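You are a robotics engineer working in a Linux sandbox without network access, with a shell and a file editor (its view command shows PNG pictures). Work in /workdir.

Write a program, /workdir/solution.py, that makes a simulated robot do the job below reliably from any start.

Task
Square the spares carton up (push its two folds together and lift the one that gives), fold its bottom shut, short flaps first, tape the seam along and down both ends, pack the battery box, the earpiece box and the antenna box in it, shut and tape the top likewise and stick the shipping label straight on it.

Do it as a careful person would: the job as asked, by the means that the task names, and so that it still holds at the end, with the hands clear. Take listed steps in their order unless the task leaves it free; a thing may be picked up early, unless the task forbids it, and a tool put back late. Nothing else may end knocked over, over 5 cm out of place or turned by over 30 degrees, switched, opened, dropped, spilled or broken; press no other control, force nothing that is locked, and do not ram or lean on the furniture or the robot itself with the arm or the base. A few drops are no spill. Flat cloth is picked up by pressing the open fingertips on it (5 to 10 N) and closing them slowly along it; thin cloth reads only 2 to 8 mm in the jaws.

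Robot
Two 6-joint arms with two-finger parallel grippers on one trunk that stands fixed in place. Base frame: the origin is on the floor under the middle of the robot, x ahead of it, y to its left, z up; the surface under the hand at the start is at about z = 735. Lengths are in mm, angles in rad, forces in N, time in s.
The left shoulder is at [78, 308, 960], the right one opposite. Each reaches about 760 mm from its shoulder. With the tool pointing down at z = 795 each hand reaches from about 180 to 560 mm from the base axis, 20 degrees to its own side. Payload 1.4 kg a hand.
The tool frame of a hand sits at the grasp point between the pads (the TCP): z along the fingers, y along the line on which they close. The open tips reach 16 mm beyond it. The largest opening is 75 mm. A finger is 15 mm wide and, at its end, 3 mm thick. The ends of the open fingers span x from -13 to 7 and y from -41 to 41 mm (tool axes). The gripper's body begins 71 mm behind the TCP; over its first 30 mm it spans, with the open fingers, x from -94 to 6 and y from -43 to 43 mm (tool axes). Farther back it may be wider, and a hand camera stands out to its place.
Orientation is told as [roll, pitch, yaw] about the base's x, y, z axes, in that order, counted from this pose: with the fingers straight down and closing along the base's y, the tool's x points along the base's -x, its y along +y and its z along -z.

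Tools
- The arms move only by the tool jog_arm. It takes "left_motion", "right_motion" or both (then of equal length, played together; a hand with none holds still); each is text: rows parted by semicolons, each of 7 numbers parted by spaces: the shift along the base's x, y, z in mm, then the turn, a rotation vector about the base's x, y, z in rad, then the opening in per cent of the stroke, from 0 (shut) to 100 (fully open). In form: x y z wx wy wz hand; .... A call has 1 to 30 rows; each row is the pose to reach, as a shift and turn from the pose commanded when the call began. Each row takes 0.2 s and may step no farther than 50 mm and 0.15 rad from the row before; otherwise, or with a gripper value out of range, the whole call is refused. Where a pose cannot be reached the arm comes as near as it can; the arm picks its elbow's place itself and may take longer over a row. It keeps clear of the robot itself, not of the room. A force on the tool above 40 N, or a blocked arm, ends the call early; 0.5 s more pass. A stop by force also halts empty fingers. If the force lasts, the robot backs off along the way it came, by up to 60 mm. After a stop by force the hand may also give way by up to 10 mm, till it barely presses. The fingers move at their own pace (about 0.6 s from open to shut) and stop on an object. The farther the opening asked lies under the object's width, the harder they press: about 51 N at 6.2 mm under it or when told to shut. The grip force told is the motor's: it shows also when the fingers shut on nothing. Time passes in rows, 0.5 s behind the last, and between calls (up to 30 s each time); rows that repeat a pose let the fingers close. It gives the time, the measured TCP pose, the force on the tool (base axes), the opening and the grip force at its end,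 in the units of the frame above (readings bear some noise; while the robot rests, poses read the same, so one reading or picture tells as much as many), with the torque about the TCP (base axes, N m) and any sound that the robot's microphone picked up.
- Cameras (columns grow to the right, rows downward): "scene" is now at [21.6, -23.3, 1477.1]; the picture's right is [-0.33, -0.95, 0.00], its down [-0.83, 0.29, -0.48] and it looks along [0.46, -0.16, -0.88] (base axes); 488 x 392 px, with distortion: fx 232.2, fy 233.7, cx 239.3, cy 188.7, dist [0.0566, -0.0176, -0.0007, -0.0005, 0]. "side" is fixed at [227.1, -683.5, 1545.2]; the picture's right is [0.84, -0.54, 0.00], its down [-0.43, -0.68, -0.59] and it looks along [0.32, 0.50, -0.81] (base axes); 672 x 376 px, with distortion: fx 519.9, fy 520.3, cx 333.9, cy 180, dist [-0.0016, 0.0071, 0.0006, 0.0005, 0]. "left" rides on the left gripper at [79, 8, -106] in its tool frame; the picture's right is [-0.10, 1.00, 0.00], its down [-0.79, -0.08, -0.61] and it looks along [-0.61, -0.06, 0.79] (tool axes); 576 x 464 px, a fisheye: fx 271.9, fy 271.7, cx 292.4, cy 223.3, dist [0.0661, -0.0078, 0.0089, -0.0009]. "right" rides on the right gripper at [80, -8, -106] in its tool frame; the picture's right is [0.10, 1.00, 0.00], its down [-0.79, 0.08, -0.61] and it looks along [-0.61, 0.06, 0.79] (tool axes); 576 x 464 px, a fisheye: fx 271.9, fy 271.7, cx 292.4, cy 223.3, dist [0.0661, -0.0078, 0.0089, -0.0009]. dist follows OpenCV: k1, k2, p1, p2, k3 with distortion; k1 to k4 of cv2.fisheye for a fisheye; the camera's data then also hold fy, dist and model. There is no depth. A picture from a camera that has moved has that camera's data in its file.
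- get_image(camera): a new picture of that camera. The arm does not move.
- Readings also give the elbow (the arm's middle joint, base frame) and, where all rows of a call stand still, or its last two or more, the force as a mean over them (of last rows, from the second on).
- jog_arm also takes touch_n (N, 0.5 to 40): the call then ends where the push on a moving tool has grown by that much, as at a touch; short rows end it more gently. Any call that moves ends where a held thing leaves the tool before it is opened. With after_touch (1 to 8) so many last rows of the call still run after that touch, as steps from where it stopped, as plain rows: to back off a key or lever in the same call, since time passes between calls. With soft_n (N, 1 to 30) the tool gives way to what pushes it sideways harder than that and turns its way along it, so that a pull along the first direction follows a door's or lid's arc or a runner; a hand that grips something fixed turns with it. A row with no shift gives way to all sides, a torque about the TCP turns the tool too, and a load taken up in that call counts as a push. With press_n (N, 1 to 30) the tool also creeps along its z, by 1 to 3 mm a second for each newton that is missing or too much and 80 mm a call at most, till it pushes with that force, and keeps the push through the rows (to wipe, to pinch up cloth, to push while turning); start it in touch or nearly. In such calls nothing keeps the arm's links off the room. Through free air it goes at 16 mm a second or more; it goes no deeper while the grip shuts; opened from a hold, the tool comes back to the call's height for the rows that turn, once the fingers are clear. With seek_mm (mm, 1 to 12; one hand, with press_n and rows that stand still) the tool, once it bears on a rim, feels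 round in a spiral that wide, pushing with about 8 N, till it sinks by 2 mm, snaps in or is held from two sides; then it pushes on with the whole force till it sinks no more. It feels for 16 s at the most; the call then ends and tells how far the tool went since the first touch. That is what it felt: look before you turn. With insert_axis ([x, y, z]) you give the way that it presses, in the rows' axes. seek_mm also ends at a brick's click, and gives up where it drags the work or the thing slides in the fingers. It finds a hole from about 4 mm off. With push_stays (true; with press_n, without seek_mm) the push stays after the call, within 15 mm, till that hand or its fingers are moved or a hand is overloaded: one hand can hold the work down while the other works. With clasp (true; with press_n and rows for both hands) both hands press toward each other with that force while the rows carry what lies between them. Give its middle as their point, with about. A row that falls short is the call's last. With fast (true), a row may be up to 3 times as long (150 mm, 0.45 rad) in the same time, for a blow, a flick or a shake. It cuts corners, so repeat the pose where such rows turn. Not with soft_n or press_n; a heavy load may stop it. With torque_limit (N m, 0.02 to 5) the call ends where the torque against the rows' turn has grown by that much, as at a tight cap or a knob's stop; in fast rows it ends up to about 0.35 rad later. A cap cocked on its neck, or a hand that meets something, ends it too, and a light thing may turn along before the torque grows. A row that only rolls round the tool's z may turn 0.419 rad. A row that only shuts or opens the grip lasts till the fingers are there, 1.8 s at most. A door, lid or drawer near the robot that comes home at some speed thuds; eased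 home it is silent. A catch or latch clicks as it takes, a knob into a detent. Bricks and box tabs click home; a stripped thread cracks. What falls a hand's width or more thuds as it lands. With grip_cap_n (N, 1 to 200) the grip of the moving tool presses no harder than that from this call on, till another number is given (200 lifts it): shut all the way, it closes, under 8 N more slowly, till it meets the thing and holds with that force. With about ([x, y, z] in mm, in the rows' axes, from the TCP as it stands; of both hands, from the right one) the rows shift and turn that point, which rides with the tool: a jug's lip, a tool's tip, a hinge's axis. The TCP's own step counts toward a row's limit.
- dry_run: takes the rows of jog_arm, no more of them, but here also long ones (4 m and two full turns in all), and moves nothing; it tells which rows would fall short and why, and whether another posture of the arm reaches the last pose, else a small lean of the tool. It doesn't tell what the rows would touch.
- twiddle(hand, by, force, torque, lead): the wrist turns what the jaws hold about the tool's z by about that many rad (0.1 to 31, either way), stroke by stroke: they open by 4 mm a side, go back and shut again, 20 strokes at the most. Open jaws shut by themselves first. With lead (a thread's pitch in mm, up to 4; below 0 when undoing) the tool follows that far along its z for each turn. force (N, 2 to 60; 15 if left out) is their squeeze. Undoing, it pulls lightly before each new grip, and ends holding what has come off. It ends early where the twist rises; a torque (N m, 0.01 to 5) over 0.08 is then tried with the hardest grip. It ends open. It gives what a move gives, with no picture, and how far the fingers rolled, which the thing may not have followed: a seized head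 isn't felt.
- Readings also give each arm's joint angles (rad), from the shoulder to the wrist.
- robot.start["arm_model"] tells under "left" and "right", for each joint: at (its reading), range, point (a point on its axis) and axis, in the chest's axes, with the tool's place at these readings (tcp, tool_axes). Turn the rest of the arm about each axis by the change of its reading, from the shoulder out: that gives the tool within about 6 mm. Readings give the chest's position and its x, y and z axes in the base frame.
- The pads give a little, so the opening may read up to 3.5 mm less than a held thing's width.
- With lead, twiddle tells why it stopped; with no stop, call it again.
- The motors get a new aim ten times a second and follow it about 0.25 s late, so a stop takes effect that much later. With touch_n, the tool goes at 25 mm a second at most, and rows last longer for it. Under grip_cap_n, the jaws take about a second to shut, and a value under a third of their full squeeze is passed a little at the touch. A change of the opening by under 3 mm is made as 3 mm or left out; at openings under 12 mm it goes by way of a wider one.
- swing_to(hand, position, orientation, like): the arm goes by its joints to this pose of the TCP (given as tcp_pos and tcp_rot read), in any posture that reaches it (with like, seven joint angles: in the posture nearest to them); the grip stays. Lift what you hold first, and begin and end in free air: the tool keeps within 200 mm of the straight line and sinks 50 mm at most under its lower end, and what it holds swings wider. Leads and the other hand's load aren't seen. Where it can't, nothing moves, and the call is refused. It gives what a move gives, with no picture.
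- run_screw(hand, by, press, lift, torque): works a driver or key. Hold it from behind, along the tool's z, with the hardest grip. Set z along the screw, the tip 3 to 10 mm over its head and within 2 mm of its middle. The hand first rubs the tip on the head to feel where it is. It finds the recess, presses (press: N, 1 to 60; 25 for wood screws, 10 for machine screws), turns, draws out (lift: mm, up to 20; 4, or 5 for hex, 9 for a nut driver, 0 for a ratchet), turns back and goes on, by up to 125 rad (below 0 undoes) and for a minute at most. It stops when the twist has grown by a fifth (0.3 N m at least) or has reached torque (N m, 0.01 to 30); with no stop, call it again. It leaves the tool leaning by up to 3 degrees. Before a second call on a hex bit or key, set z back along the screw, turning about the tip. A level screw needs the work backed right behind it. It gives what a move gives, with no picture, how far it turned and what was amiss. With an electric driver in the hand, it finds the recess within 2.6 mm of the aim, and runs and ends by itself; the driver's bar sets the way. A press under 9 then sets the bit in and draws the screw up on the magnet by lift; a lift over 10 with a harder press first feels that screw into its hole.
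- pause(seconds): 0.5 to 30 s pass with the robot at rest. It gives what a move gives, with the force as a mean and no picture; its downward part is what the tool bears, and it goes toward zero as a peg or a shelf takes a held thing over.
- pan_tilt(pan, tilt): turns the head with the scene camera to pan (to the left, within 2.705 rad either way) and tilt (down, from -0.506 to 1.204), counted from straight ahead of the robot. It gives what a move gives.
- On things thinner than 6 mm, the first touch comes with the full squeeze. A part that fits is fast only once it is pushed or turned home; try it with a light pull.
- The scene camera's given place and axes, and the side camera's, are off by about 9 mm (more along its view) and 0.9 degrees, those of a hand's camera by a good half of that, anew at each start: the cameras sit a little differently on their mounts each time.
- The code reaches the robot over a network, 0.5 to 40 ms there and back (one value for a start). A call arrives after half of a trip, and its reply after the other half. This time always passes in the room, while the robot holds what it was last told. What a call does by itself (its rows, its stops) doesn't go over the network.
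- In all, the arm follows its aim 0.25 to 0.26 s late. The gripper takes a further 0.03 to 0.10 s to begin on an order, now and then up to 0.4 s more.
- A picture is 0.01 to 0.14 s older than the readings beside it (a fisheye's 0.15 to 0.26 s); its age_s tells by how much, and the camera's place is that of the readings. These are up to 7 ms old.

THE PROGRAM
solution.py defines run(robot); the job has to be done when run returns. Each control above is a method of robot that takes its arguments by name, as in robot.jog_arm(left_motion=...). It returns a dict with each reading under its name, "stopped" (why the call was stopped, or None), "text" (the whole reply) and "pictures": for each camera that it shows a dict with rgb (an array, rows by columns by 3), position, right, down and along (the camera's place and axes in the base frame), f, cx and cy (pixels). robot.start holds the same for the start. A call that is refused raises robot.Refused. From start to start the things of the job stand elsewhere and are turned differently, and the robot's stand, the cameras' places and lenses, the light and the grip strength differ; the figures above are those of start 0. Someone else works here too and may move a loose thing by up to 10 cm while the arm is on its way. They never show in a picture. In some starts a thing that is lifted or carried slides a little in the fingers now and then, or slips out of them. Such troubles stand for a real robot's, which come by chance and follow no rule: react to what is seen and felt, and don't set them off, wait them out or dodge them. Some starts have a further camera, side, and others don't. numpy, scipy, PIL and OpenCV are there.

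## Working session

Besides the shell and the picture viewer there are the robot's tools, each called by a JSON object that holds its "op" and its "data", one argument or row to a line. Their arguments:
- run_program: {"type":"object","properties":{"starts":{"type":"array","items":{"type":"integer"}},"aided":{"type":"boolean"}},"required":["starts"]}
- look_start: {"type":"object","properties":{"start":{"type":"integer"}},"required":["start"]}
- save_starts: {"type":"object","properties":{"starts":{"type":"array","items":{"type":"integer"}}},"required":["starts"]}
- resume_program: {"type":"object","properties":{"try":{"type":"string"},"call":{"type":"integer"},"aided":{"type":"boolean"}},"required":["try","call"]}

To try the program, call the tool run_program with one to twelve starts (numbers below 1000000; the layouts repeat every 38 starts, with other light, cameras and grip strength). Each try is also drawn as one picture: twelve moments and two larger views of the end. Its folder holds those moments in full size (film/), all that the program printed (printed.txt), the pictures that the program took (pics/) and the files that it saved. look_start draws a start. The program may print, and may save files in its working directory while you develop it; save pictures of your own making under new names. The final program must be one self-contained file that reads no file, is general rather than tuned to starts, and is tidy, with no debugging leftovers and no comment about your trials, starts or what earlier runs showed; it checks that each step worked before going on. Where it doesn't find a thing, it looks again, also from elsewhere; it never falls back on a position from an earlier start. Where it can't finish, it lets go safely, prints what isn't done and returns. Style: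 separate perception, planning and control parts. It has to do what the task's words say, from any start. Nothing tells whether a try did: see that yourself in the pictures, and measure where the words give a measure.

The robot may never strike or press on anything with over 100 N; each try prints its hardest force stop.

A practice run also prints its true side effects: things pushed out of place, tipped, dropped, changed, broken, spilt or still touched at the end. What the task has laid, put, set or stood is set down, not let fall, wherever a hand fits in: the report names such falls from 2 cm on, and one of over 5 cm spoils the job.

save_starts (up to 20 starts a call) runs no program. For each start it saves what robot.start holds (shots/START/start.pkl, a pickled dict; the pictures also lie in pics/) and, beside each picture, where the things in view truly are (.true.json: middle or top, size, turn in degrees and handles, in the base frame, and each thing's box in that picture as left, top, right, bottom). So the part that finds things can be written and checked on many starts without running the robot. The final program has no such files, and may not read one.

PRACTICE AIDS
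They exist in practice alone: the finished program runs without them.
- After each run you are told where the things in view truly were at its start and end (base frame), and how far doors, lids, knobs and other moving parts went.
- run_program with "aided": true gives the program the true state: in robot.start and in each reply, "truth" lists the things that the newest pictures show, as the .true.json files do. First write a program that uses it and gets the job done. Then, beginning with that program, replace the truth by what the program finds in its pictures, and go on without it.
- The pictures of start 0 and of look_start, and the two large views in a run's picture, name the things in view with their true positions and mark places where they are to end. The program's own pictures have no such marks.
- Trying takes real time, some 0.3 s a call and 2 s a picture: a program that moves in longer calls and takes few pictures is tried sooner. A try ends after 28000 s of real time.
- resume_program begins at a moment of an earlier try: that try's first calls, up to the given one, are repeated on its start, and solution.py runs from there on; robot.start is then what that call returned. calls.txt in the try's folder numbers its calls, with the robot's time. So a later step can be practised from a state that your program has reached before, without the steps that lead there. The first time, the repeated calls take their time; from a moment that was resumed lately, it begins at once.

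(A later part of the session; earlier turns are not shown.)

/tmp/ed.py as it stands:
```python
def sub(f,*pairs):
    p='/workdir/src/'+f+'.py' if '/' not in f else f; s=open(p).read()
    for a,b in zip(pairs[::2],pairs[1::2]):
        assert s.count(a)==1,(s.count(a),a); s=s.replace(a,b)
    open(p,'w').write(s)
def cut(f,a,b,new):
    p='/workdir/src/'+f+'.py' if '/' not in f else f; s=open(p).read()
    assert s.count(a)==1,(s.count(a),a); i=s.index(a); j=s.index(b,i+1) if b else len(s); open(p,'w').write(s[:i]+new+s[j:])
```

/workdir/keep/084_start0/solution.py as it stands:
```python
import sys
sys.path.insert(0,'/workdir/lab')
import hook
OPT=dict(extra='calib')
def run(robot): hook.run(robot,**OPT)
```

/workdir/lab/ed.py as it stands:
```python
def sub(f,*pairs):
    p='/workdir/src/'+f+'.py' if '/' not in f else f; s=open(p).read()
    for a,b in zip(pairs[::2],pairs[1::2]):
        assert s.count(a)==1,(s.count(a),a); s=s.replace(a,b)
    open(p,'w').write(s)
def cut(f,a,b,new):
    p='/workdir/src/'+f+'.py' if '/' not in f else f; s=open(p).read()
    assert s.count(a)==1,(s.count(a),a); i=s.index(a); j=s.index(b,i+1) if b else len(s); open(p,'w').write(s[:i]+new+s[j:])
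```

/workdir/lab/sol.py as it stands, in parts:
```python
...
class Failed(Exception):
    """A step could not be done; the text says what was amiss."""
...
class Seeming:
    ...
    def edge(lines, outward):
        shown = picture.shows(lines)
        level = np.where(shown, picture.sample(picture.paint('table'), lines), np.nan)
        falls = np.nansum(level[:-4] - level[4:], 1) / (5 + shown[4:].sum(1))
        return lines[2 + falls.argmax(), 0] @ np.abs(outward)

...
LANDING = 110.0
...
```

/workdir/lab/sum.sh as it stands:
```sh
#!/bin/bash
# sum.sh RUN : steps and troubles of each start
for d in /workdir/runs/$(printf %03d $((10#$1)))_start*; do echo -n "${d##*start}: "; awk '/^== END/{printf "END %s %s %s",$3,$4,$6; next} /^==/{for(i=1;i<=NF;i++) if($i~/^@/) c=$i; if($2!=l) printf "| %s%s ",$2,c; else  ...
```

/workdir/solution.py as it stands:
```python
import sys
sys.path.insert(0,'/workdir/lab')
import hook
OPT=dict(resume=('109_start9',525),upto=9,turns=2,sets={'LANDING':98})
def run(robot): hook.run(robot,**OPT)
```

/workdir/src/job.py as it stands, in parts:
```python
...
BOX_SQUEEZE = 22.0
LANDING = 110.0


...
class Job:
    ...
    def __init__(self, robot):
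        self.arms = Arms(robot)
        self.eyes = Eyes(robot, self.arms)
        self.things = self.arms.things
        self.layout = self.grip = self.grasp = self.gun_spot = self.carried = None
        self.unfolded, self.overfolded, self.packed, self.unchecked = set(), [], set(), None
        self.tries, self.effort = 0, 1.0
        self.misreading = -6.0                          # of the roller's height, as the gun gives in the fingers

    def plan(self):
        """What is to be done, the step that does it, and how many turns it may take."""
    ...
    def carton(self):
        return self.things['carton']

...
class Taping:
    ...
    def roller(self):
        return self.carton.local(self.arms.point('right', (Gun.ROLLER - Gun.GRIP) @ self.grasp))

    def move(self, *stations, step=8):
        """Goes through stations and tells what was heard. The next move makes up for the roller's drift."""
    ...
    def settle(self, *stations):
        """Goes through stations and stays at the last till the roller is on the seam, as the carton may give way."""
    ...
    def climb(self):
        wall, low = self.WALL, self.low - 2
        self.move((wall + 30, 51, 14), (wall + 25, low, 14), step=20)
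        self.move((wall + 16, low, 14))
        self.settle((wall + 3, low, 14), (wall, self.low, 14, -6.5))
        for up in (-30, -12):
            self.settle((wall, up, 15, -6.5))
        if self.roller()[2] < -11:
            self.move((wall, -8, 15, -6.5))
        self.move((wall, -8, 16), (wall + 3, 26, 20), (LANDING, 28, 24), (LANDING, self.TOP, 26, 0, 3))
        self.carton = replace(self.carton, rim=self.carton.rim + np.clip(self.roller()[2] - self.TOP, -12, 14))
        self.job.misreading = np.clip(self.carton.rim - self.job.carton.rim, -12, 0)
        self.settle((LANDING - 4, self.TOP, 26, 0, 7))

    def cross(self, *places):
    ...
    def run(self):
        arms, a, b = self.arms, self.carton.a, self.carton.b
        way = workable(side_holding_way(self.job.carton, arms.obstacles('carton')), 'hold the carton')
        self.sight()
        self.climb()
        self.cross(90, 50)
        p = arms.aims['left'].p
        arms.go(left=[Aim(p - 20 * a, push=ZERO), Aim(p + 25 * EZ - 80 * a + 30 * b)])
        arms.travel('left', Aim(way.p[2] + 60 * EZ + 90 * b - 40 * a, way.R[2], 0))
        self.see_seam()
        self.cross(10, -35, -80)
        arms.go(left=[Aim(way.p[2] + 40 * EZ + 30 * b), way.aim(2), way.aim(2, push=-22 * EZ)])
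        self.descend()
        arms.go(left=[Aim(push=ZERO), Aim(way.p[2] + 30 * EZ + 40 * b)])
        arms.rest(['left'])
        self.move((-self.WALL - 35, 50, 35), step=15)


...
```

```bash
cd /workdir && cat src/control.py src/eyes.py; cat lab/hook.py | head -150
```

```text
from planning import *

# ======================================================================================================================
# Control
# ======================================================================================================================

STIFFNESS = 1000 * vec(80, 80, 80, 10, 10, 10)          # of the joints, in N mm for one rad
MOST_BEND = 0.4                                         # a joint that lags by more counts as blocked
RESTS = {'left': (vec(330, 380, 1000), vec(200, 560, 1000)), 'right': (vec(300, -540, 1000), vec(130, -640, 1000))}


class Load:
    """In tool axes: the point that a hand pushes with, and the balance point, weight and balls of what it holds."""

    def __init__(self, point=ZERO, balance=ZERO, weight=0.0, balls=None):
        self.point, self.balance, self.weight, self.balls = point, balance, weight, balls

    def wrench(self, R, push):
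        lift = self.weight * EZ
        return np.r_[push + lift, np.cross(R @ self.point, push) + np.cross(R @ self.balance, lift)]


class Arms:
    """Moves the arms. Their joints are springs, so a hand exerts a force by being sent beyond where it is to be."""

    def __init__(self, robot):
        self.robot, self.state = robot, robot.start
        self.things, self.sounds, self.unsure = {}, '', set(HANDS)
        self.sent, self.aims, self.loads = {}, {}, dict.fromkeys(HANDS, Load())
        for hand in HANDS:
            self.accept(hand, min(100.0, self.width(hand) / STROKE))

    def accept(self, hand, grip):
        """Takes the place where a hand is for the place where it was sent."""
        self.sent[hand], self.aims[hand] = self.reading(hand), Aim(*self.pose(hand), grip, ZERO)

    def reading(self, hand):
        turn = Rotation.from_euler('xyz', self.state[hand + '_tcp_rot']).as_matrix()
        return vec(*self.state[hand + '_tcp_pos']), turn @ DOWN

    def pose(self, hand):
        return tool_pose(hand, self.joints(hand))

    def point(self, hand, in_tool=TIP * EZ):
        p, R = self.pose(hand)
        return p + R @ in_tool

    def joints(self, hand):
        return true_joints(hand, *self.reading(hand))

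    def width(self, hand):
        return self.state[hand + '_width']

    def force(self, hand):
        """What the hand exerts, by how far its joints are bent."""
        joints, R, load = self.joints(hand), self.pose(hand)[1], self.loads[hand]
        levers = jacobian(hand, joints).T
        torques = STIFFNESS * (true_joints(hand, *self.sent[hand]) - joints) - levers @ load.wrench(R, ZERO)
        levers = levers[:, :3] + np.cross(levers[:, 3:], R @ load.point)
        trust = vec(1, 1, 1, 6, 6, 6)
        return np.linalg.lstsq(levers * trust[:, None], torques * trust, rcond=None)[0]

    def tool(self, hand, grip=None):
        return tool_balls(self.width(hand) / STROKE if grip is None else grip, self.loads[hand].balls)

    def balls(self, hands, extra):
        covers = [arm_balls(hand, self.joints(hand), self.tool(hand)) for hand in hands]
        middles, radii = (np.concatenate(part) for part in zip(*covers))
        return Balls(middles, radii + extra * np.where(radii > 30, 1.5, 1))

    def obstacles(self, *without):
        return [block for name, thing in self.things.items() if name not in without for block in thing.blocks()]

    def around(self, hand, *without):
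        """What a hand that works alone has to keep clear of."""
        return self.obstacles(*without) + [self.balls([OTHER[hand]], 15)]

    def command(self, hand, aim):
        """The pose to send for an aim."""
        joints, margin = solve(hand, aim.p, aim.R)
        if margin < -0.12:
            raise Failed(f'the {hand} hand cannot reach {aim.p.round()}')
        bends = jacobian(hand, joints).T @ self.loads[hand].wrench(aim.R, aim.push) / STIFFNESS
        joints = joints + bends / max(1, np.abs(bends).max() / MOST_BEND)
        motors = np.clip(joints - FLAWS[hand].angles, LOWEST + vec(0, 0, 0.25, 0, 0, 0) + 0.01, HIGHEST - 0.01)
        p, R = tool_pose(hand, motors)
        return p - FLAWS[hand].shift, R

    def call(self, control, **arguments):
        try:
            self.state = getattr(self.robot, control)(**arguments)
        except self.robot.Refused as refusal:
            raise Failed(f'{control} was refused: {refusal}') from refusal
        self.sounds += f" {self.state.get('heard', '')}"

    def pause(self, seconds):
        self.call('pause', seconds=seconds)

    def play(self, aims, **options):
        """Plays lists of aims of equal length, one list for a hand."""
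        rows = [{hand: (self.command(hand, aim), aim) for hand, aim in zip(aims, now)} for now in zip(*aims.values())]
        while rows:
            rows = list(self.bridged(rows))
            rows = rows[self.send(rows[:30], options):]

    def bridged(self, rows):
        """The rows, with more between them where a step would be too long."""
        last = self.sent
        for row in rows:
            parts = 1 + int(max(max(norm(p - last[hand][0]) / 48, norm(rotvec(R @ last[hand][1].T)) / 0.145)
                                for hand, ((p, R), _) in row.items()))
            for part in range(1, parts + 1):
                yield {hand: (between(last[hand], pose, part / parts), aim) for hand, (pose, aim) in row.items()}
            last = {hand: pose for hand, (pose, _) in row.items()}

    def send(self, rows, options):
        """Plays rows and tells how many are done with. A hold that is lost on the way is for the caller to check.

        After a stop, a hand counts as sent to where it was; so does an idle hand that sags then.
        """
        def text(hand, pose, aim):
            p, R = self.sent[hand]
            return ' '.join(f'{number:.4f}' for number in (*pose[0] - p, *rotvec(pose[1] @ R.T), aim.grip))

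        motions = {hand + '_motion': '; '.join(text(hand, *row[hand]) for row in rows) for hand in rows[0]}
        idle = {hand: self.reading(hand) for hand in HANDS if hand not in rows[0]}
        self.call('jog_arm', **motions, **options)
        short = next((f'{key}: {value}' for key, value in self.state.items() if 'out of reach' in key), None)
        trouble = self.state['stopped'] or short
        if not trouble:
            for hand, (pose, aim) in rows[-1].items():
                self.sent[hand], self.aims[hand] = pose, aim
            return len(rows)
        number = re.search(r'row (\d+)', trouble)
        done = int(number[1]) if number else 1
        for hand, (_, aim) in rows[done - 1].items():
            self.accept(hand, aim.grip)
        self.sent.update({hand: was for hand, was in idle.items() if norm(self.reading(hand)[0] - was[0]) > 4})
        self.unsure.update(HANDS)
        if 'left the tool' in trouble:
            return max(done - 1, 1)
        lack = re.search(r'short by ([\d.]+) mm and ([\d.]+) rad', trouble)
        if lack and float(lack[1]) < 8 and float(lack[2]) < 0.12:
            return done
        raise Stopped(f'a move ended early: {trouble}')

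    def go(self, step=25.0, turn=0.1, rise=4.0, cap=None, **hands):
        """Straight moves through aims, for one hand or both in step. step, turn, rise: mm, rad and N for a row."""
        ways = {hand: [way] if isinstance(way, Aim) else list(way) for hand, way in hands.items()}
        rows = {hand: [self.aims[hand]] for hand in ways}
        for i in range(max(map(len, ways.values()))):
            legs = {hand: (rows[hand][-1], way[:i + 1][-1].after(rows[hand][-1])) for hand, way in ways.items()}
            count = 1 + int(0.999 * max(max(norm(b.p - a.p) / step, norm(rotvec(b.R @ a.R.T)) / turn,
                                            norm(b.push - a.push) / rise) for a, b in legs.values()))
            for hand, (a, b) in legs.items():
                rows[hand] += [Aim(*between((a.p, a.R), (b.p, b.R), share), b.grip, a.push + (b.push - a.push) * share)
                               for share in np.arange(1, count + 1) / count]
        self.play({hand: aims[1:] for hand, aims in rows.items()}, **({'grip_cap_n': cap} if cap else {}))

    def jaws(self, hand, *grips, cap=None):
        self.go(cap=cap, **{hand: [Aim(grip=grip) for grip in grips]})

    def travel(self, hand, goal, step=45.0, turn=0.14):
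        """Takes a hand through free air to an aim, round what stands in the way."""
        last = self.aims[hand]
        goal = replace(goal.after(last), push=ZERO)
        self.command(hand, goal)
        way = route(hand, solve(hand, last.p, last.R)[0], solve(hand, goal.p, goal.R)[0],
                    self.tool(hand, max(last.grip, goal.grip)), self.around(hand))
        if way is None:
            raise Failed(f'the {hand} arm has no free way to {goal.p.round()}')
        fine = np.vstack([np.linspace(a, b, 60) for a, b in zip(way, way[1:])])
        p, R = tool_pose(hand, fine)
        lengths = np.maximum(norm(np.diff(p, axis=0)) / step, norm(np.diff(R.reshape(-1, 9), axis=0)) / 1.414 / turn)
        passed = np.r_[0, np.cumsum(lengths)]
        marks = np.linspace(0, passed[-1], int(passed[-1]) + 2)[1:]
        joints = np.column_stack([np.interp(marks, passed, angles) for angles in fine.T])
        self.play({hand: [Aim(*tool_pose(hand, row), goal.grip, ZERO) for row in joints]})

    def rest(self, hands=HANDS, wide=False):
        """Takes the hands out of the head camera's view, the one with more room first."""
        def room_of(hand):
            return clearance(hand, self.joints(hand), self.tool(hand), self.obstacles())

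        for hand in sorted(hands, key=room_of, reverse=True):
            goal = Aim(RESTS[hand][wide], attitude(20, 0))
            if norm(self.aims[hand].p - goal.p) > 1:
                self.travel(hand, goal)
            if hand in self.unsure:
                p, R = self.command(hand, self.aims[hand])
                self.call('swing_to', hand=hand, position=p.tolist(), like=list(self.state[hand + '_joint angles']),
                          orientation=Rotation.from_matrix(R @ DOWN).as_euler('xyz').tolist())
                self.sent[hand] = p, R
                self.unsure.remove(hand)

    def at_rest(self, hand):
        return min(norm(self.aims[hand].p - rest) for rest in RESTS[hand]) < 10

    def relax(self):
        """Ends the push of both hands, where they have got to."""
        busy = {hand: Aim(*self.pose(hand), push=ZERO) for hand in HANDS if not self.at_rest(hand)}
        if busy:
            self.go(**busy)

    def release(self, hand):
        """Opens a hand where it is, unless it is shut on nothing."""
        if self.width(hand) > 1:
            aim = replace(self.aims[hand], grip=np.clip(self.width(hand) / STROKE + 15, 60, 100))
            self.send([{hand: (self.sent[hand], aim)}] * 3, {'grip_cap_n': 200})

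    def draw_back(self, hand):
        """Draws a hand back and up as far as it can reach."""
        self.loads[hand] = Load()
        for choices in (((45, 10), (30, 0)), ((15, 60), (15, 30))):
            aim = self.aims[hand]
            goals = [aim.p - back * aim.R[:, 2] + up * EZ for back, up in choices]
            goals = [p for p in goals if ease(hand, p[None, None], aim.R[None, None], self.tool(hand), [])[0] > 0]
            if goals:
                self.go(step=15, **{hand: Aim(goals[0])})
from perception import *
from control import *

# ======================================================================================================================
# Looking
# ======================================================================================================================

GAZES = ((-0.08, 1.15), (-0.4, 1.05), (0.25, 1.1))      # the head's pan and tilt, in rad


class Eyes:
    """Takes pictures and looks for things in them, from other poses if need be."""

    def __init__(self, robot, arms):
        self.robot, self.arms, self.gaze = robot, arms, None
        self.mounts, self.shades, self.doubted = {}, {}, {}

    def picture(self, gaze=GAZES[0]):
        if gaze != self.gaze:
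            self.arms.call('pan_tilt', pan=gaze[0], tilt=gaze[1])
            self.gaze = gaze
        data = self.robot.get_image(camera='scene')['pictures']['scene']
        return self.develop('scene', data, self.arms.balls(HANDS, 13))

    def hand_picture(self, hand):
        p, R = self.arms.pose(hand)
        data = carried(self.robot.get_image(camera=hand)['pictures'][hand], self.arms.reading(hand), (p, R))
        fingers = self.arms.tool(hand)[len(HAND_BALLS):]
        return self.develop(hand, data, Balls(p + fingers[:, :3] @ R.T, fingers[:, 3]))

    def develop(self, camera, data, arms):
        """A camera's first pictures tell the table's shade, for later ones that show little of the table."""
        shades = self.shades.setdefault(camera, [])
        picture = Picture(data, arms, self.mounts.get(camera), np.median(shades[:10], 0) if len(shades) > 2 else None)
        shades.append(picture.shade)
        return picture

    def search(self, finder, hands=HANDS):
        """What the finder makes of a picture, with these hands out of the way; None if no view shows it."""
        for wide in (False, True)[:1 + bool(hands)]:
            self.arms.rest(hands, wide)
            for gaze in GAZES:
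                found = finder(self.picture(gaze))
                if found is not None:
                    return found
        return None

    def look_at(self, hand, point, outward, distance, aside=0.4):
        """A picture that a hand takes of a point of a surface."""
        way = looking_way(hand, point, outward, self.arms.around(hand), distance, aside)
        self.arms.travel(hand, workable(way, 'take a look').aim(0, 100))
        return self.hand_picture(hand)

    def find(self, name, finder):
        return self.note(name, self.search(finder))

    def note(self, name, thing):
        """Notes where a thing was found, for the arms to keep clear of it."""
        if thing is None:
            raise Failed(f'the {name} was not found')
        self.arms.things[name] = thing
        return thing

    def calibrate_head(self):
        self.arms.rest()
        mounts = [mount for mount in (find_mount(self.picture(gaze)) for gaze in GAZES[::-1]) if mount]
        if mounts:
            shifts, turns = zip(*mounts)
            self.mounts['scene'] = np.mean(shifts, 0), Rotation.from_matrix(turns).mean().as_matrix()

    def calibrate_arm(self, hand, see_flat):
        """Measures how an arm differs from its readings, by views of the flat carton from its hand."""
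        arms, flat, views = self.arms, see_flat(), []
        for aim in viewing_aims(hand, flat, arms.around(hand)):
            with suppress(Failed):
                arms.travel(hand, aim)
                views.append((self.hand_picture(hand), arms.reading(hand)))
        if not see_flat().near(flat, 5, 1.5):
            raise Failed('the carton was moved')
        found = fit_arm(hand, views, flat) if views else None
        if found is None:
            raise Failed(f'the {hand} arm could not be measured')
        FLAWS[hand], self.mounts[hand] = found
        arms.aims[hand] = Aim(*arms.pose(hand)).after(arms.aims[hand])

    def confirm(self, name, hand=None):
        """A picture that makes sure that nobody has moved a thing. A doubt that a new look has settled is dropped."""
        thing, doubted = self.arms.things[name], self.doubted.pop(name, None)
        picture = self.hand_picture(hand) if hand else self.picture()
        if not (doubted and doubted.near(thing, 15, 10)) and has_moved(picture, thing, self.arms.things['table']):
            self.doubted[name] = thing
            raise Failed(f'the {name} is not where it was')
        return picture
import pickle,os,sys,time,traceback,glob,io,numpy as np
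import sol as S
from tru import *
np.set_printoptions(precision=1,suppress=True,linewidth=200)
_f=None
def log(*a):
    global _f
    if _f is None: _f=open('log.txt','a')
    print(*a,file=_f,flush=True)
KNOWN=('stops so far','stopped','text','t','truth','pictures','chest position','chest axes','head pan, tilt')
def caller():
    f=sys._getframe(2); names=[]
    while f:
        if type(f.f_locals.get('self')).__name__ in('Job','Taping') and f.f_code.co_name not in('repeat','<lambda>'): names.append(f.f_code.co_name)
        f=f.f_back
    return '<'.join(names[:2])
class Spy:
    def __init__(s,robot):
        s._r=robot; s.start=robot.start; s.Refused=robot.Refused; s.n=0; s.T={}; s.all={}; s.hist=open('hist.pkl','ab'); s.said=''; s.job=None; s.t=0; s.heard=''
        s._t(robot.start)
    def _t(s,r):
        if r.get('truth'): s.T={t['name']:t for t in r['truth']}; s.all.update(s.T)
    def __getattr__(s,name):
        f=getattr(s._r,name)
        def g(**kw):
            s.n+=1; who=caller()
            try: r=f(**kw)
            except s.Refused as e:
                log('#%d %s REFUSED %s'%(s.n,name,e)); raise
            s._t(r); s.t=r.get('t',s.t)
            pickle.dump((s.n,name,kw,{k:v for k,v in r.items() if k not in('pictures','text')},who),s.hist); s.hist.flush()
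            if name=='get_image': log('#%d'%s.n,who,'pic',kw['camera']); return r
            if name=='pan_tilt': return r
            hs=[h for h in S.HANDS if h+'_motion' in kw or kw.get('hand')==h]
            ex={k:v for k,v in r.items() if k not in KNOWN and not any(k==h+x for h in S.HANDS for x in('_tcp_pos','_tcp_rot','_wrist_force','_torque','_width','_grip_force','_joint angles','_elbow','_mean force'," joints allow a turn about the tool's z of"))}
            now=show(true_carton(S,s.T)) if s.T else ''
            log('#%d t%.0f'%(s.n,s.t),who,name if name!='jog_arm' else '',*['%s%s F%s w%.1f'%(h[0].upper(),np.array(r[h+'_tcp_pos']).round().astype(int),np.array(r[h+'_wrist_force']).round().astype(int),r[h+'_width']) for h in hs],'STOP '+str(r['stopped']) if r.get('stopped') else '',ex or '','| '+now if now!=s.said else '')
            s.said=now
            return r
        return g
class P(pickle.Pickler):
    def persistent_id(s,o): return 'robot' if isinstance(o,Spy) else None
def records(run,robot=None):
    class U(pickle.Unpickler):
        def persistent_load(s,k): return robot
    f=open('/workdir/runs/'+run+'/keep.pkl','rb')
    while True:
        try: yield U(f).load()
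        except EOFError: return
S.Job0=S.Job
class Stop(BaseException): pass
def run(robot,resume=None,upto=99,extra=None,fallback=False,fine=None,turns=999,sets={}):
    vars(S).update(sets)
    spy=Spy(robot); first=0; t0=time.time()
    if resume:
        n,first,job=[k for k in records(resume[0],spy) if k[0]==resume[1]][-1]; spy.n=n
        S.FLAWS.update(getattr(job,'flaws',{}))
        for k,v in dict(overfolded=['left','right']*2*(first in(5,9)),carried=None,unchecked=None,tries=0,effort=1.0,misreading=-6.0).items(): vars(job).setdefault(k,v)
        job.packed=set(job.packed)
        vars(job.eyes).setdefault('shades',{})
        if 'left_tcp_pos' in robot.start: job.arms.state=robot.start
    else: job=S.Job(spy)
    spy.job=job; eyes=open('eye.pkl','ab')
    said=[]
    def say(*a):
        log('!!',*a); said.append(a[0][:40])
        if len(said)<4: print('#%d'%spy.n,' '.join(a)[:90])
        if said[-3:]==[said[-1]]*3: raise Stop
    S.print=say
    find,picture,hand_picture=S.Eyes.note,S.Eyes.picture,S.Eyes.hand_picture
    def find2(s,name,*a,**k):
        try: t=find(s,name,*a,**k)
        except S.Failed:
            t=true_thing(S,spy.all,name)
            if not fallback or t is None or isinstance(t,str): raise
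            if isinstance(t,S.Carton): t=S.replace(t,skew=0,**{f:getattr(s.arms.things[name],f,0) for f in S.SIDES if getattr(t,f)==-99})
            s.arms.things[name]=t; log('!! FALLBACK',name)
        log('   SEE',name,show(t),'| true',show(true_thing(S,spy.T,name))); return t
    def keep(f,cam):
        def g(s,*a,**k):
            p=f(s,*a,**k); pickle.dump(dict(n=spy.n,cam=cam or a[0],who=caller(),arms=p.arms,mount=s.mounts.get(cam or a[0]),flaws=dict(S.FLAWS),data={k:v for k,v in p.data.items() if k!='rgb'},things=dict(s.arms.things),truth=spy.T,
               state={k:v for k,v in s.arms.state.items() if k not in('pictures','text','truth')},grasp=job.grasp),eyes); eyes.flush(); return p
        return g
    S.Eyes.note,S.Eyes.picture,S.Eyes.hand_picture=find2,keep(picture,'scene'),keep(hand_picture,None)
    import extras; extras.patch(S,spy,job,log)
    if fine: extras.fine(S,spy,log,*fine)
    count=[0]
    if extra: return getattr(extras,extra)(S,spy,job,log)
    plan=job.plan; keepf=open('keep.pkl','ab')
    def wrap(i,what,step):
        def g():
            count[0]+=1
            if i>upto or count[0]>turns: raise Stop
            job.flaws=dict(S.FLAWS); P(keepf).dump((spy.n,i,job)); keepf.flush()
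            log('== %d %s @%d t%.0f cpu%.0f real%.0f'%(i,what,spy.n,spy.t,time.process_time(),time.time()-t0)); return step()
        return g
    steps=[(what,wrap(i,what,step),turns) for i,(what,step,turns) in enumerate(plan())][first:]
    S.Job.plan=lambda s:steps
    class J:
        def __new__(c,r): return job
    S.Job=J
    job.__class__=S.Job0; S.Job0.__qualname__='Job0'
    try: S.run(spy)
    except Stop: pass
    except Exception: log(traceback.format_exc()); print(traceback.format_exc()[-700:])
    if robot.__class__.__name__!='Fake': robot.pan_tilt(pan=2.6,tilt=0)
    log('== END @%d t%.0f cpu%.0f real%.0f'%(spy.n,spy.t,time.process_time(),time.time()-t0))
```

```bash
cd /workdir && export OMP_NUM_THREADS=1 PYTHONPATH=$PYTHONPATH:lab:tmp && cat lab/lands.py && python3 lab/lands.py 109 110 106 107 108
```

```text
"""lands.py RUN..: the roller's landing on the top"""
from vv import *
import re
rows=[]
for r in sys.argv[1:]:
  for d in sorted(glob.glob('/workdir/runs/%03d_start*'%int(r))):
    L=[]; 
    for l in open(d+'/log.txt'):
        if 'ROLLER read' in l:
            v=[np.array(x.split(),float) for x in re.findall(r'\[([^\]]*)\]',l)]; L.append([v,[],'',None])
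        m=re.match(r'\s*aim \[',l)
        if m and L: L[-1][1].append([np.array(x.split(),float) for x in re.findall(r'\[([^\]]*)\]',l)])
        if l.startswith('!!') and L and L[-1][3] is None: L[-1][2]+='!!'; L[-1][3]=0
        if 'TAPED' in l and L and len(L[-1][2])<14 and L[-1][3] is None: L[-1][2]+=' '+l.split()[-1]
    for v,M,res,_ in L:
        i=[k for k,m in enumerate(M) if len(m[0])==5 and m[0][4]==3]
        if not i or len(M[i[0]])<4 or len(M)<i[0]+2: continue
        i=i[0]; w,a,b=M[i-1],M[i],M[i+1]
        rows.append((a[3][0],'%-8s sight seen-read %4.0f true-read %4.0f | wall read %3.0f true %3.0f up %3.0f | land read %s true %s | press read %s true %s %s'%(d.split('/')[-1].replace('_start','/'),v[1][0]-v[0][0],v[2][0]-v[0][0],w[1][0],w[3][0],w[3][2],a[1].astype(int),a[3].astype(int),b[1].astype(int),b[3].astype(int),res)))
for r in sorted(rows): print(r[1])
110/9    sight seen-read   -2 true-read  -10 | wall read 140 true 136 up  -6 | land read [93  1 16] true [81  1 17] | press read [89 -2 16] true [78 -2 17] 
110/9    sight seen-read   -3 true-read  -11 | wall read 140 true 137 up  -9 | land read [93  2 18] true [81  5 17] | press read [92  1 15] true [80  4 17]  0.9
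109/9    sight seen-read   -1 true-read   -9 | wall read 128 true 133 up  -2 | land read [111  -6  12] true [99 -5 17] | press read [111  -3  15] true [102  -3  17]  1.0 0.0
109/9    sight seen-read   -2 true-read  -10 | wall read 140 true 137 up  -9 | land read [114   1  18] true [100   3  17] | press read [111  -1  15] true [99  2 17]  1.0 1.0 1.0
109/18   sight seen-read    0 true-read  -12 | wall read 122 true 132 up   1 | land read [108  -6  12] true [102  -4  18] | press read [108  -3  15] true [101  -1  17]  1.0 1.0 1.0 1.0
109/27   sight seen-read    0 true-read  -10 | wall read 126 true 134 up   0 | land read [108  -7  11] true [102  -7  18] | press read [109  -4  15] true [104  -4  17]  1.0 1.0 1.0 1.0
109/9    sight seen-read    0 true-read  -11 | wall read 128 true 135 up  -4 | land read [114  -5  17] true [102   0  17] | press read [113  -6  15] true [104   1  17]  1.0 1.0 1.0 1.0!!
109/62   sight seen-read    1 true-read   -8 | wall read 126 true 135 up  -1 | land read [111  -4  13] true [103  -1  18] | press read [110  -3  15] true [104   1  18]  1.0 1.0 1.0 1.0
109/62   sight seen-read    3 true-read  -10 | wall read 137 true 137 up  -6 | land read [114  -3  16] true [104  -1  17] | press read [113  -5  14] true [106  -1  17]  1.0 1.0 1.0
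106/8    sight seen-read    1 true-read   -5 | wall read 123 true 136 up  -5 | land read [108  -6  12] true [105  -3  17] | press read [108  -3  15] true [105  -1  17]  1.0 1.0 1.0 1.0
106/18   sight seen-read    0 true-read   -8 | wall read 121 true 134 up  -4 | land read [112  -5  15] true [107  -3  17] | press read [111  -4  15] true [106  -2  17]  1.0 1.0 1.0 1.0!!
106/4    sight seen-read   -0 true-read   -4 | wall read 124 true 134 up  -4 | land read [113  -3  16] true [107   4  17] | press read [112  -5  15] true [107   2  17]  1.0 1.0 1.0 1.0!!
109/11   sight seen-read    0 true-read   -8 | wall read 123 true 135 up  -6 | land read [110  -4  16] true [107  -2  17] | press read [110  -2  15] true [109   0  17]  1.0 1.0 1.0 1.0
109/38   sight seen-read    1 true-read   -6 | wall read 130 true 136 up  -7 | land read [111  -3  17] true [107  -2  17] | press read [110  -3  15] true [110  -1  17]  1.0 1.0 1.0 1.0
106/31   sight seen-read   -1 true-read   -7 | wall read 121 true 135 up -11 | land read [113  -7  19] true [108  -1  18] | press read [112  -8  15] true [107  -1  18]  1.0 1.0 1.0 1.0!!
106/37   sight seen-read    0 true-read   -8 | wall read 126 true 135 up  -7 | land read [115  -1  20] true [108   1  17] | press read [114  -3  14] true [109   2  17]  1.0 1.0 1.0 1.0!!
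109/71   sight seen-read    1 true-read  -12 | wall read 133 true 135 up  -2 | land read [115   0  15] true [108   0  17] | press read [113  -1  14] true [108   1  17]  1.0 1.0 1.0 1.0
106/5    sight seen-read    0 true-read   -6 | wall read 135 true 136 up -11 | land read [113  -2  18] true [109   2  18] | press read [114  -4  15] true [110   3  18]  1.0 1.0 1.0 1.0!!
106/6    sight seen-read    0 true-read   -3 | wall read 133 true 136 up  -7 | land read [114  -7  16] true [109  -5  17] | press read [113  -8  15] true [110  -4  17]  1.0 1.0 1.0
106/8    sight seen-read    2 true-read   -4 | wall read 135 true 137 up  -8 | land read [117  -2  16] true [109  -1  17] | press read [112  -6  15] true [105  -4  17]  1.0 1.0 1.0
109/27   sight seen-read    0 true-read   -9 | wall read 136 true 136 up  -6 | land read [115  -3  17] true [109  -4  17] | press read [114  -4  15] true [109  -3  17]  1.0 1.0 1.0
109/41   sight seen-read   -1 true-read   -3 | wall read 119 true 135 up  -7 | land read [113  -2  19] true [109   2  18] | press read [112  -3  15] true [111   2  18]  1.0 1.0 1.0 1.0
106/31   sight seen-read   -3 true-read   -6 | wall read 135 true 136 up -10 | land read [117  -2  18] true [110   1  17] | press read [113  -6  15] true [107  -2  17]  1.0 1.0 1.0
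106/7    sight seen-read    1 true-read   -5 | wall read 123 true 135 up  -7 | land read [111  -5  16] true [110  -2  17] | press read [110  -4  15] true [110  -1  17]  1.0 1.0 1.0 1.0!!
106/2    sight seen-read    1 true-read   -1 | wall read 123 true 136 up  -2 | land read [115  -2  14] true [111   2  17] | press read [112  -3  15] true [112   1  17]  1.0 1.0 1.0 1.0
109/18   sight seen-read    1 true-read   -7 | wall read 135 true 136 up  -9 | land read [117  -2  18] true [111   1  17] | press read [113  -4  15] true [109   1  17]  1.0 1.0 1.0
109/71   sight seen-read    1 true-read  -12 | wall read 135 true 137 up  -3 | land read [116  -4  16] true [111   0  17] | press read [113  -6  15] true [111  -1  18]  1.0 1.0 1.0
106/34   sight seen-read   -0 true-read   -3 | wall read 120 true 134 up  -8 | land read [112  -2  16] true [112   2  17] | press read [111  -2  15] true [113   3  17]  0.975 1.0 1.0
106/5    sight seen-read    0 true-read   -4 | wall read 132 true 137 up  -7 | land read [114  -7  17] true [112  -4  18] | press read [113  -8  15] true [110  -4  17]  1.0 1.0 1.0
109/10   sight seen-read    0 true-read   -2 | wall read 127 true 136 up -11 | land read [109  -4  18] true [112   1  18] | press read [107  -4  15] true [111   4  17]  1.0 1.0 1.0
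109/37   sight seen-read   -2 true-read   -5 | wall read 131 true 136 up  -9 | land read [113  -8  15] true [113  -5  17] | press read [110  -8  15] true [112  -4  17]  1.0 1.0 1.0
106/34   sight seen-read    0 true-read   -1 | wall read 130 true 137 up  -8 | land read [115  -3  17] true [114  -3  17] | press read [113  -4  15] true [115  -2  17]  1.0 1.0 1.0
109/11   sight seen-read    0 true-read   -9 | wall read 131 true 136 up  -7 | land read [115  -7  17] true [114  -7  17] | press read [115  -8  15] true [114  -6  17]  1.0 1.0 1.0
109/41   sight seen-read   -3 true-read   -4 | wall read 134 true 136 up -12 | land read [118   4  20] true [114   8  17] | press read [110  -5  15] true [107   0  17]  1.0 1.0 1.0!!
106/2    sight seen-read    2 true-read    0 | wall read 133 true 137 up  -8 | land read [117  -1  17] true [115   3  17] | press read [113  -5  15] true [112   0  17]  1.0 1.0 1.0
106/6    sight seen-read   -0 true-read   -4 | wall read 123 true 136 up  -6 | land read [118  -1  19] true [115   3  17] | press read [117   0  15] true [116   4  17]  1.0 1.0 1.0 1.0
109/23   sight seen-read   -1 true-read   -1 | wall read 124 true 136 up -17 | land read [115  -4  23] true [115   1  18] | press read [110  -7  15] true [112   0  17]  1.0 1.0 1.0 1.0!!
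109/38   sight seen-read    2 true-read   -1 | wall read 129 true 137 up  -9 | land read [116  -8  19] true [116  -1  17] | press read [113  -8  15] true [115  -3  17]  1.0 1.0 1.0
109/37   sight seen-read    3 true-read   -5 | wall read 124 true 136 up -14 | land read [119   2  23] true [117   3  19] | press read [116   0  15] true [115   3  19]  1.0 1.0 1.0 1.0
106/7    sight seen-read    0 true-read   -4 | wall read 130 true 136 up  -9 | land read [118  -4  17] true [118  -3  17] | press read [115  -6  15] true [116  -3  17]  1.0 1.0 1.0
106/1    sight seen-read    1 true-read   -1 | wall read 120 true 136 up -11 | land read [117  -2  20] true [119   3  17] | press read [115  -5  16] true [119   2  17]  1.0 1.0 1.0 1.0!!
106/1    sight seen-read    0 true-read   -0 | wall read 129 true 139 up -13 | land read [117   0  18] true [120   5  17] | press read [114  -3  16] true [118   1  17]  1.0 1.0 1.0
109/23   sight seen-read   -2 true-read   -0 | wall read 128 true 136 up -14 | land read [117  -1  19] true [120   3  17] | press read [114  -1  15] true [117   3  17]  1.0 1.0 1.0
109/10   sight seen-read   -1 true-read   -6 | wall read 120 true 137 up -15 | land read [118  -8  22] true [122  -1  17] | press read [115  -9  15] true [123  -2  17]  1.0 1.0 1.0 1.0
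109/37   sight seen-read   -3 true-read   -3 | wall read 125 true 135 up -17 | land read [127  -4  19] true [129   3  10] | press read [132 -25  -2] true [138 -21  -7] !!
109/17   sight seen-read    3 true-read    3 | wall read 117 true 134 up -15 | land read [121  -8  16] true [130  -1  13] | press read [127 -28  -3] true [139 -22  -6] !!
109/17   sight seen-read    1 true-read    3 | wall read 118 true 134 up -15 | land read [125 -15  13] true [134  -9   8] | press read [127 -33 -12] true [139 -28 -21] !!
109/17   sight seen-read   -3 true-read    4 | wall read 118 true 135 up -23 | land read [124 -17   7] true [137 -10  -9] | press read [124 -28  -4] true [141 -22 -29] !!
```

```bash
cd /workdir && export OMP_NUM_THREADS=1 PYTHONPATH=$PYTHONPATH:lab:tmp && cat > tmp/e.py <<'EOF'
from ed import *
sub('job',"LANDING = 110.0\n","")
sub('job',"""as the gun gives in the fingers
""","""as the gun gives in the fingers
        self.landing = 111.0                            # where along the seam the roller comes down after the climb
""")
sub('job',"""        self.move((wall, -8, 16), (wall + 3, 26, 20), (LANDING, 28, 24), (LANDING, self.TOP, 26, 0, 3))
        self.carton = replace(self.carton, rim=self.carton.rim + np.clip(self.roller()[2] - self.TOP, -12, 14))
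        self.job.misreading = np.clip(self.carton.rim - self.job.carton.rim, -12, 0)
        self.settle((LANDING - 4, self.TOP, 26, 0, 7))
""","""
    def land(self):
        \"\"\"Lifts the roller over the edge. Too far in, the tape tears; too near the edge, the roller slides off.\"\"\"
        job, wall, along = self.job, self.WALL, self.job.landing
        if 'snap' in self.move((wall, -8, 16), (wall + 3, 26, 20), (along + 3, 28, 24), (along, self.TOP, 26, 0, 3)):
            job.landing += 8
            raise Failed('the tape tore')
        self.carton = replace(self.carton, rim=self.carton.rim + np.clip(self.roller()[2] - self.TOP, -12, 14))
        job.misreading = np.clip(self.carton.rim - job.carton.rim, -12, 0)
        try:
            self.settle((along - 4, self.TOP, 26, 0, 7))
        except Failed:
            job.landing -= 8
            raise
""")
sub('job',"""        self.climb()
""","""        self.climb()
        self.land()
""")
EOF
python3 tmp/e.py && sed -i 's/misreading=-6.0).items/misreading=-6.0,landing=111.0).items/' lab/hook.py && python3 lab/build.py dev "resume=('109_start17',205)" upto=5; cat lab/build.py; grep -n "^== " runs/109_start17/log.txt | tail -5
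```

```text
3021 lines; 0 long
unused globals: []
"""python3 lab/build.py [final|dev] [TRY CALL]  -> lab/sol.py and solution.py"""
import sys,re,os
parts='geometry things perception planning control eyes job'.split()
text='\n\n'.join(re.sub(r'^from (%s) import \*\n'%'|'.join(parts),'',open(f'/workdir/src/{p}.py').read(),flags=re.M).strip('\n')+'\n' for p in parts)
open('/workdir/lab/sol.py','w').write(text)
a=sys.argv[1:]
if a and a[0]=='final': open('/workdir/solution.py','w').write(text)
elif a and a[0]=='dev':
    open('/workdir/solution.py','w').write(f"import sys\nsys.path.insert(0,'/workdir/lab')\nimport hook\nOPT=dict({','.join(a[1:])})\ndef run(robot): hook.run(robot,**OPT)\n")
print(len(text.split('\n')),'lines;',sum(len(l)>120 for l in text.split('\n')),'long')
import time,shutil
if a: shutil.copy('/workdir/lab/sol.py','/workdir/keep/src_hist/%s.py'%time.strftime('%d_%H%M%S'))
# undefined / unused names and attributes
import ast,dis,builtins,types
code=compile(text,'sol','exec'); ns={'__name__':'solcheck'}
m=types.ModuleType('solcheck'); sys.modules['solcheck']=m; ns=m.__dict__; exec(code,ns)
used=set()
def walk(c):
    for i in dis.get_instructions(c):
        if i.opname in('LOAD_GLOBAL','LOAD_NAME'):
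            used.add(i.argval)
            if i.opname=='LOAD_GLOBAL' and i.argval not in ns and not hasattr(builtins,i.argval): print('UNDEFINED',i.argval,'in',c.co_qualname)
    for k in c.co_consts:
        if isinstance(k,types.CodeType): walk(k)
walk(code)
print('unused globals:',[k for k in ns if not k.startswith('__') and k not in used and k!='run'])
tree=ast.parse(text)
attrs={n.attr for n in ast.walk(tree) if isinstance(n,ast.Attribute) and isinstance(n.ctx,ast.Load)}
stored={n.attr for n in ast.walk(tree) if isinstance(n,ast.Attribute) and isinstance(n.ctx,ast.Store)}
members={}
for c in ast.walk(tree):
    if isinstance(c,ast.ClassDef):
        own={n.attr for n in ast.walk(c) if isinstance(n,ast.Attribute) and isinstance(n.ctx,ast.Store) and isinstance(n.value,ast.Name) and n.value.id=='self'}
        members[c.name]=own|set(dir(ns[c.name]))|set(getattr(ns[c.name],'__dataclass_fields__',()))
        un=[f.name for f in c.body if isinstance(f,ast.FunctionDef) and f.name not in attrs and not f.name.startswith('__')]
        if un: print('unused methods',c.name,un)
for c in ast.walk(tree):
    if isinstance(c,ast.ClassDef):
        for n in ast.walk(c):
            if isinstance(n,ast.Attribute):
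                v=ast.unparse(n.value)
                k={'self':c.name,'self.arms':'Arms','arms':'Arms','self.eyes':'Eyes','self.job':'Job','job':'Job','self.layout':'Layout','self.job.eyes':'Eyes'}.get(v)
                if k and c.name!='Picture' and n.attr not in members[k] and not any(n.attr in members[s.__name__] for s in ns[k].__subclasses__()): print('NO ATTR',v,n.attr,'line',n.lineno)
for f in ast.walk(tree):
    if isinstance(f,ast.FunctionDef):
        st={n.id for n in ast.walk(f) if isinstance(n,ast.Name) and isinstance(n.ctx,ast.Store)}|{a.arg for a in f.args.args}
        ld={n.id for n in ast.walk(f) if isinstance(n,ast.Name) and isinstance(n.ctx,ast.Load)}
        un=st-ld-{'_','self'}
        if un and f.name!='place': print('unused locals',f.name,un)
322:== 5 tape the bottom @251 t494 cpu55 real617
337:== 5 tape the bottom @263 t511 cpu58 real634
405:== 5 tape the bottom @313 t594 cpu64 real749
420:== 5 tape the bottom @325 t611 cpu67 real767
473:== END @360 t660 cpu70 real844
```

{"op": "resume_program", "data": {
  "try": "109_start17",
  "call": 205,
  "aided": true
}}

```text
start 17: the program ran to its end; ended at 519 s after 63 calls; force stops 0; side effects: none; picture: runs/111_start17/film.png
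truly, at the start (base frame, mm): spares carton middle [443.0, -152.0, 737.0], turned -105.0 degrees; battery box middle [332.0, 86.0, 749.0], turned -59.0 degrees; spares carton inside top [400.0, -140.0, 823.0], turned -105.0 degrees; earpiece box middle [467.0, 72.0, 751.0], turned -9.0 degrees; antenna box middle [459.0, 176.0, 748.0], turned -180.0 degrees; shipping label middle [628.0, 126.0, 810.0], turned -61.0 degrees; spares carton left bottom flap middle [366.0, -94.0, 744.0], turned to 0.0 degrees (shut 90.0, open 0.0); spares carton front bottom flap middle [353.0, -127.0, 737.0], turned to 0.0 degrees (shut 90.0, open 0.0); spares carton back bottom flap middle [308.0, -291.0, 747.0], turned to 0.0 degrees (shut 90.0, open 0.0); spares carton left wall middle [452.0, -118.0, 744.0], turned to 2.0 degrees (shut 90.0, open 0.0); spares carton right bottom flap middle [302.0, -326.0, 740.0], turned to -0.0 degrees (shut 90.0, open 0.0); spares carton back wall middle [398.0, -316.0, 747.0], turned to 178.0 degrees (shut 90.0, open 0.0); spares carton right wall middle [389.0, -350.0, 740.0], turned to 2.0 degrees (shut 90.0, open 0.0); spares carton left top flap middle [539.0, -142.0, 744.0], turned to 0.0 degrees (shut 90.0, open 0.0); spares carton front top flap middle [534.0, -177.0, 737.0], turned to 0.0 degrees (shut 90.0, open 0.0); spares carton back top flap middle [489.0, -341.0, 747.0], turned to 0.0 degrees (shut 90.0, open 0.0)
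truly, at the end (base frame, mm): spares carton middle [429.0, -240.0, 871.0], turned -44.0 degrees; battery box middle [332.0, 86.0, 749.0], turned -59.0 degrees; spares carton inside top [489.0, -177.0, 916.0], turned -44.0 degrees; earpiece box middle [407.0, 141.0, 751.0], turned -38.0 degrees; antenna box middle [488.0, 218.0, 748.0], turned -179.0 degrees; shipping label middle [628.0, 126.0, 810.0], turned -61.0 degrees; spares carton right wall middle [575.0, -259.0, 871.0], turned to 92.0 degrees (shut 90.0, open 0.0); spares carton right bottom flap middle [543.0, -231.0, 918.0], turned to 90.4 degrees (shut 90.0, open 0.0); spares carton front bottom flap middle [459.0, -209.0, 922.0], turned to 90.3 degrees (shut 90.0, open 0.0); spares carton right top flap middle [575.0, -259.0, 782.0], turned to 0.0 degrees (shut 90.0, open 0.0); spares carton back bottom flap middle [515.0, -141.0, 922.0], turned to 90.3 degrees (shut 90.0, open 0.0); spares carton back wall middle [545.0, -110.0, 871.0], turned to 88.0 degrees (shut 90.0, open 0.0); leaflet middle [802.0, -226.0, 868.0], turned -90.0 degrees; spares carton front top flap middle [430.0, -239.0, 778.0], turned to 0.9 degrees (shut 90.0, open 0.0); spares carton left bottom flap middle [431.0, -119.0, 918.0], turned to 90.2 degrees (shut 90.0, open 0.0); spares carton back top flap middle [544.0, -111.0, 778.0], turned to 0.7 degrees (shut 90.0, open 0.0)
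truly, parts that move: spares carton left bottom flap turns from 90 (shut) to 0 (open) degrees: 0 at the start, -0.4 to 147.2 on the way, 90.2 at the end; spares carton front bottom flap turns from 90 (shut) to 0 (open) degrees: 0 at the start, -0.2 to 90.3 on the way, 90.3 at the end; spares carton back bottom flap turns from 90 (shut) to 0 (open) degrees: 0 at the start, -10.3 to 90.3 on the way, 90.3 at the end; spares carton left wall turns from 90 (shut) to 0 (open) degrees: 2 at the start, 2 to 135 on the way, 92 at the end; spares carton right bottom flap turns from 90 (shut) to 0 (open) degrees: -0 at the start, -0 to 149.5 on the way, 90.4 at the end; spares carton back wall turns from 90 (shut) to 0 (open) degrees: 178 at the start, 45 to 178 on the way, 88 at the end; spares carton right wall turns from 90 (shut) to 0 (open) degrees: 2 at the start, 2 to 135 on the way, 92 at the end; spares carton left top flap turns from 90 (shut) to 0 (open) degrees: 0 at the start, 0 to 0 on the way, -0 at the end
```

```bash
cd /workdir && export OMP_NUM_THREADS=1 PYTHONPATH=$PYTHONPATH:lab:tmp && python3 lab/lands.py 111; lab/sum.sh 111 | cut -c1-600; python3 lab/build.py final; cp -r src tmp/src_112
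```

```text
111/17   sight seen-read    3 true-read    3 | wall read 117 true 135 up -15 | land read [108  -9  22] true [118  -1  18] | press read [106  -9  15] true [116   0  18]  1.0 1.0 1.0
17: | 5@205 @262 END @267 t516 real132
3021 lines; 0 long
unused globals: []
```

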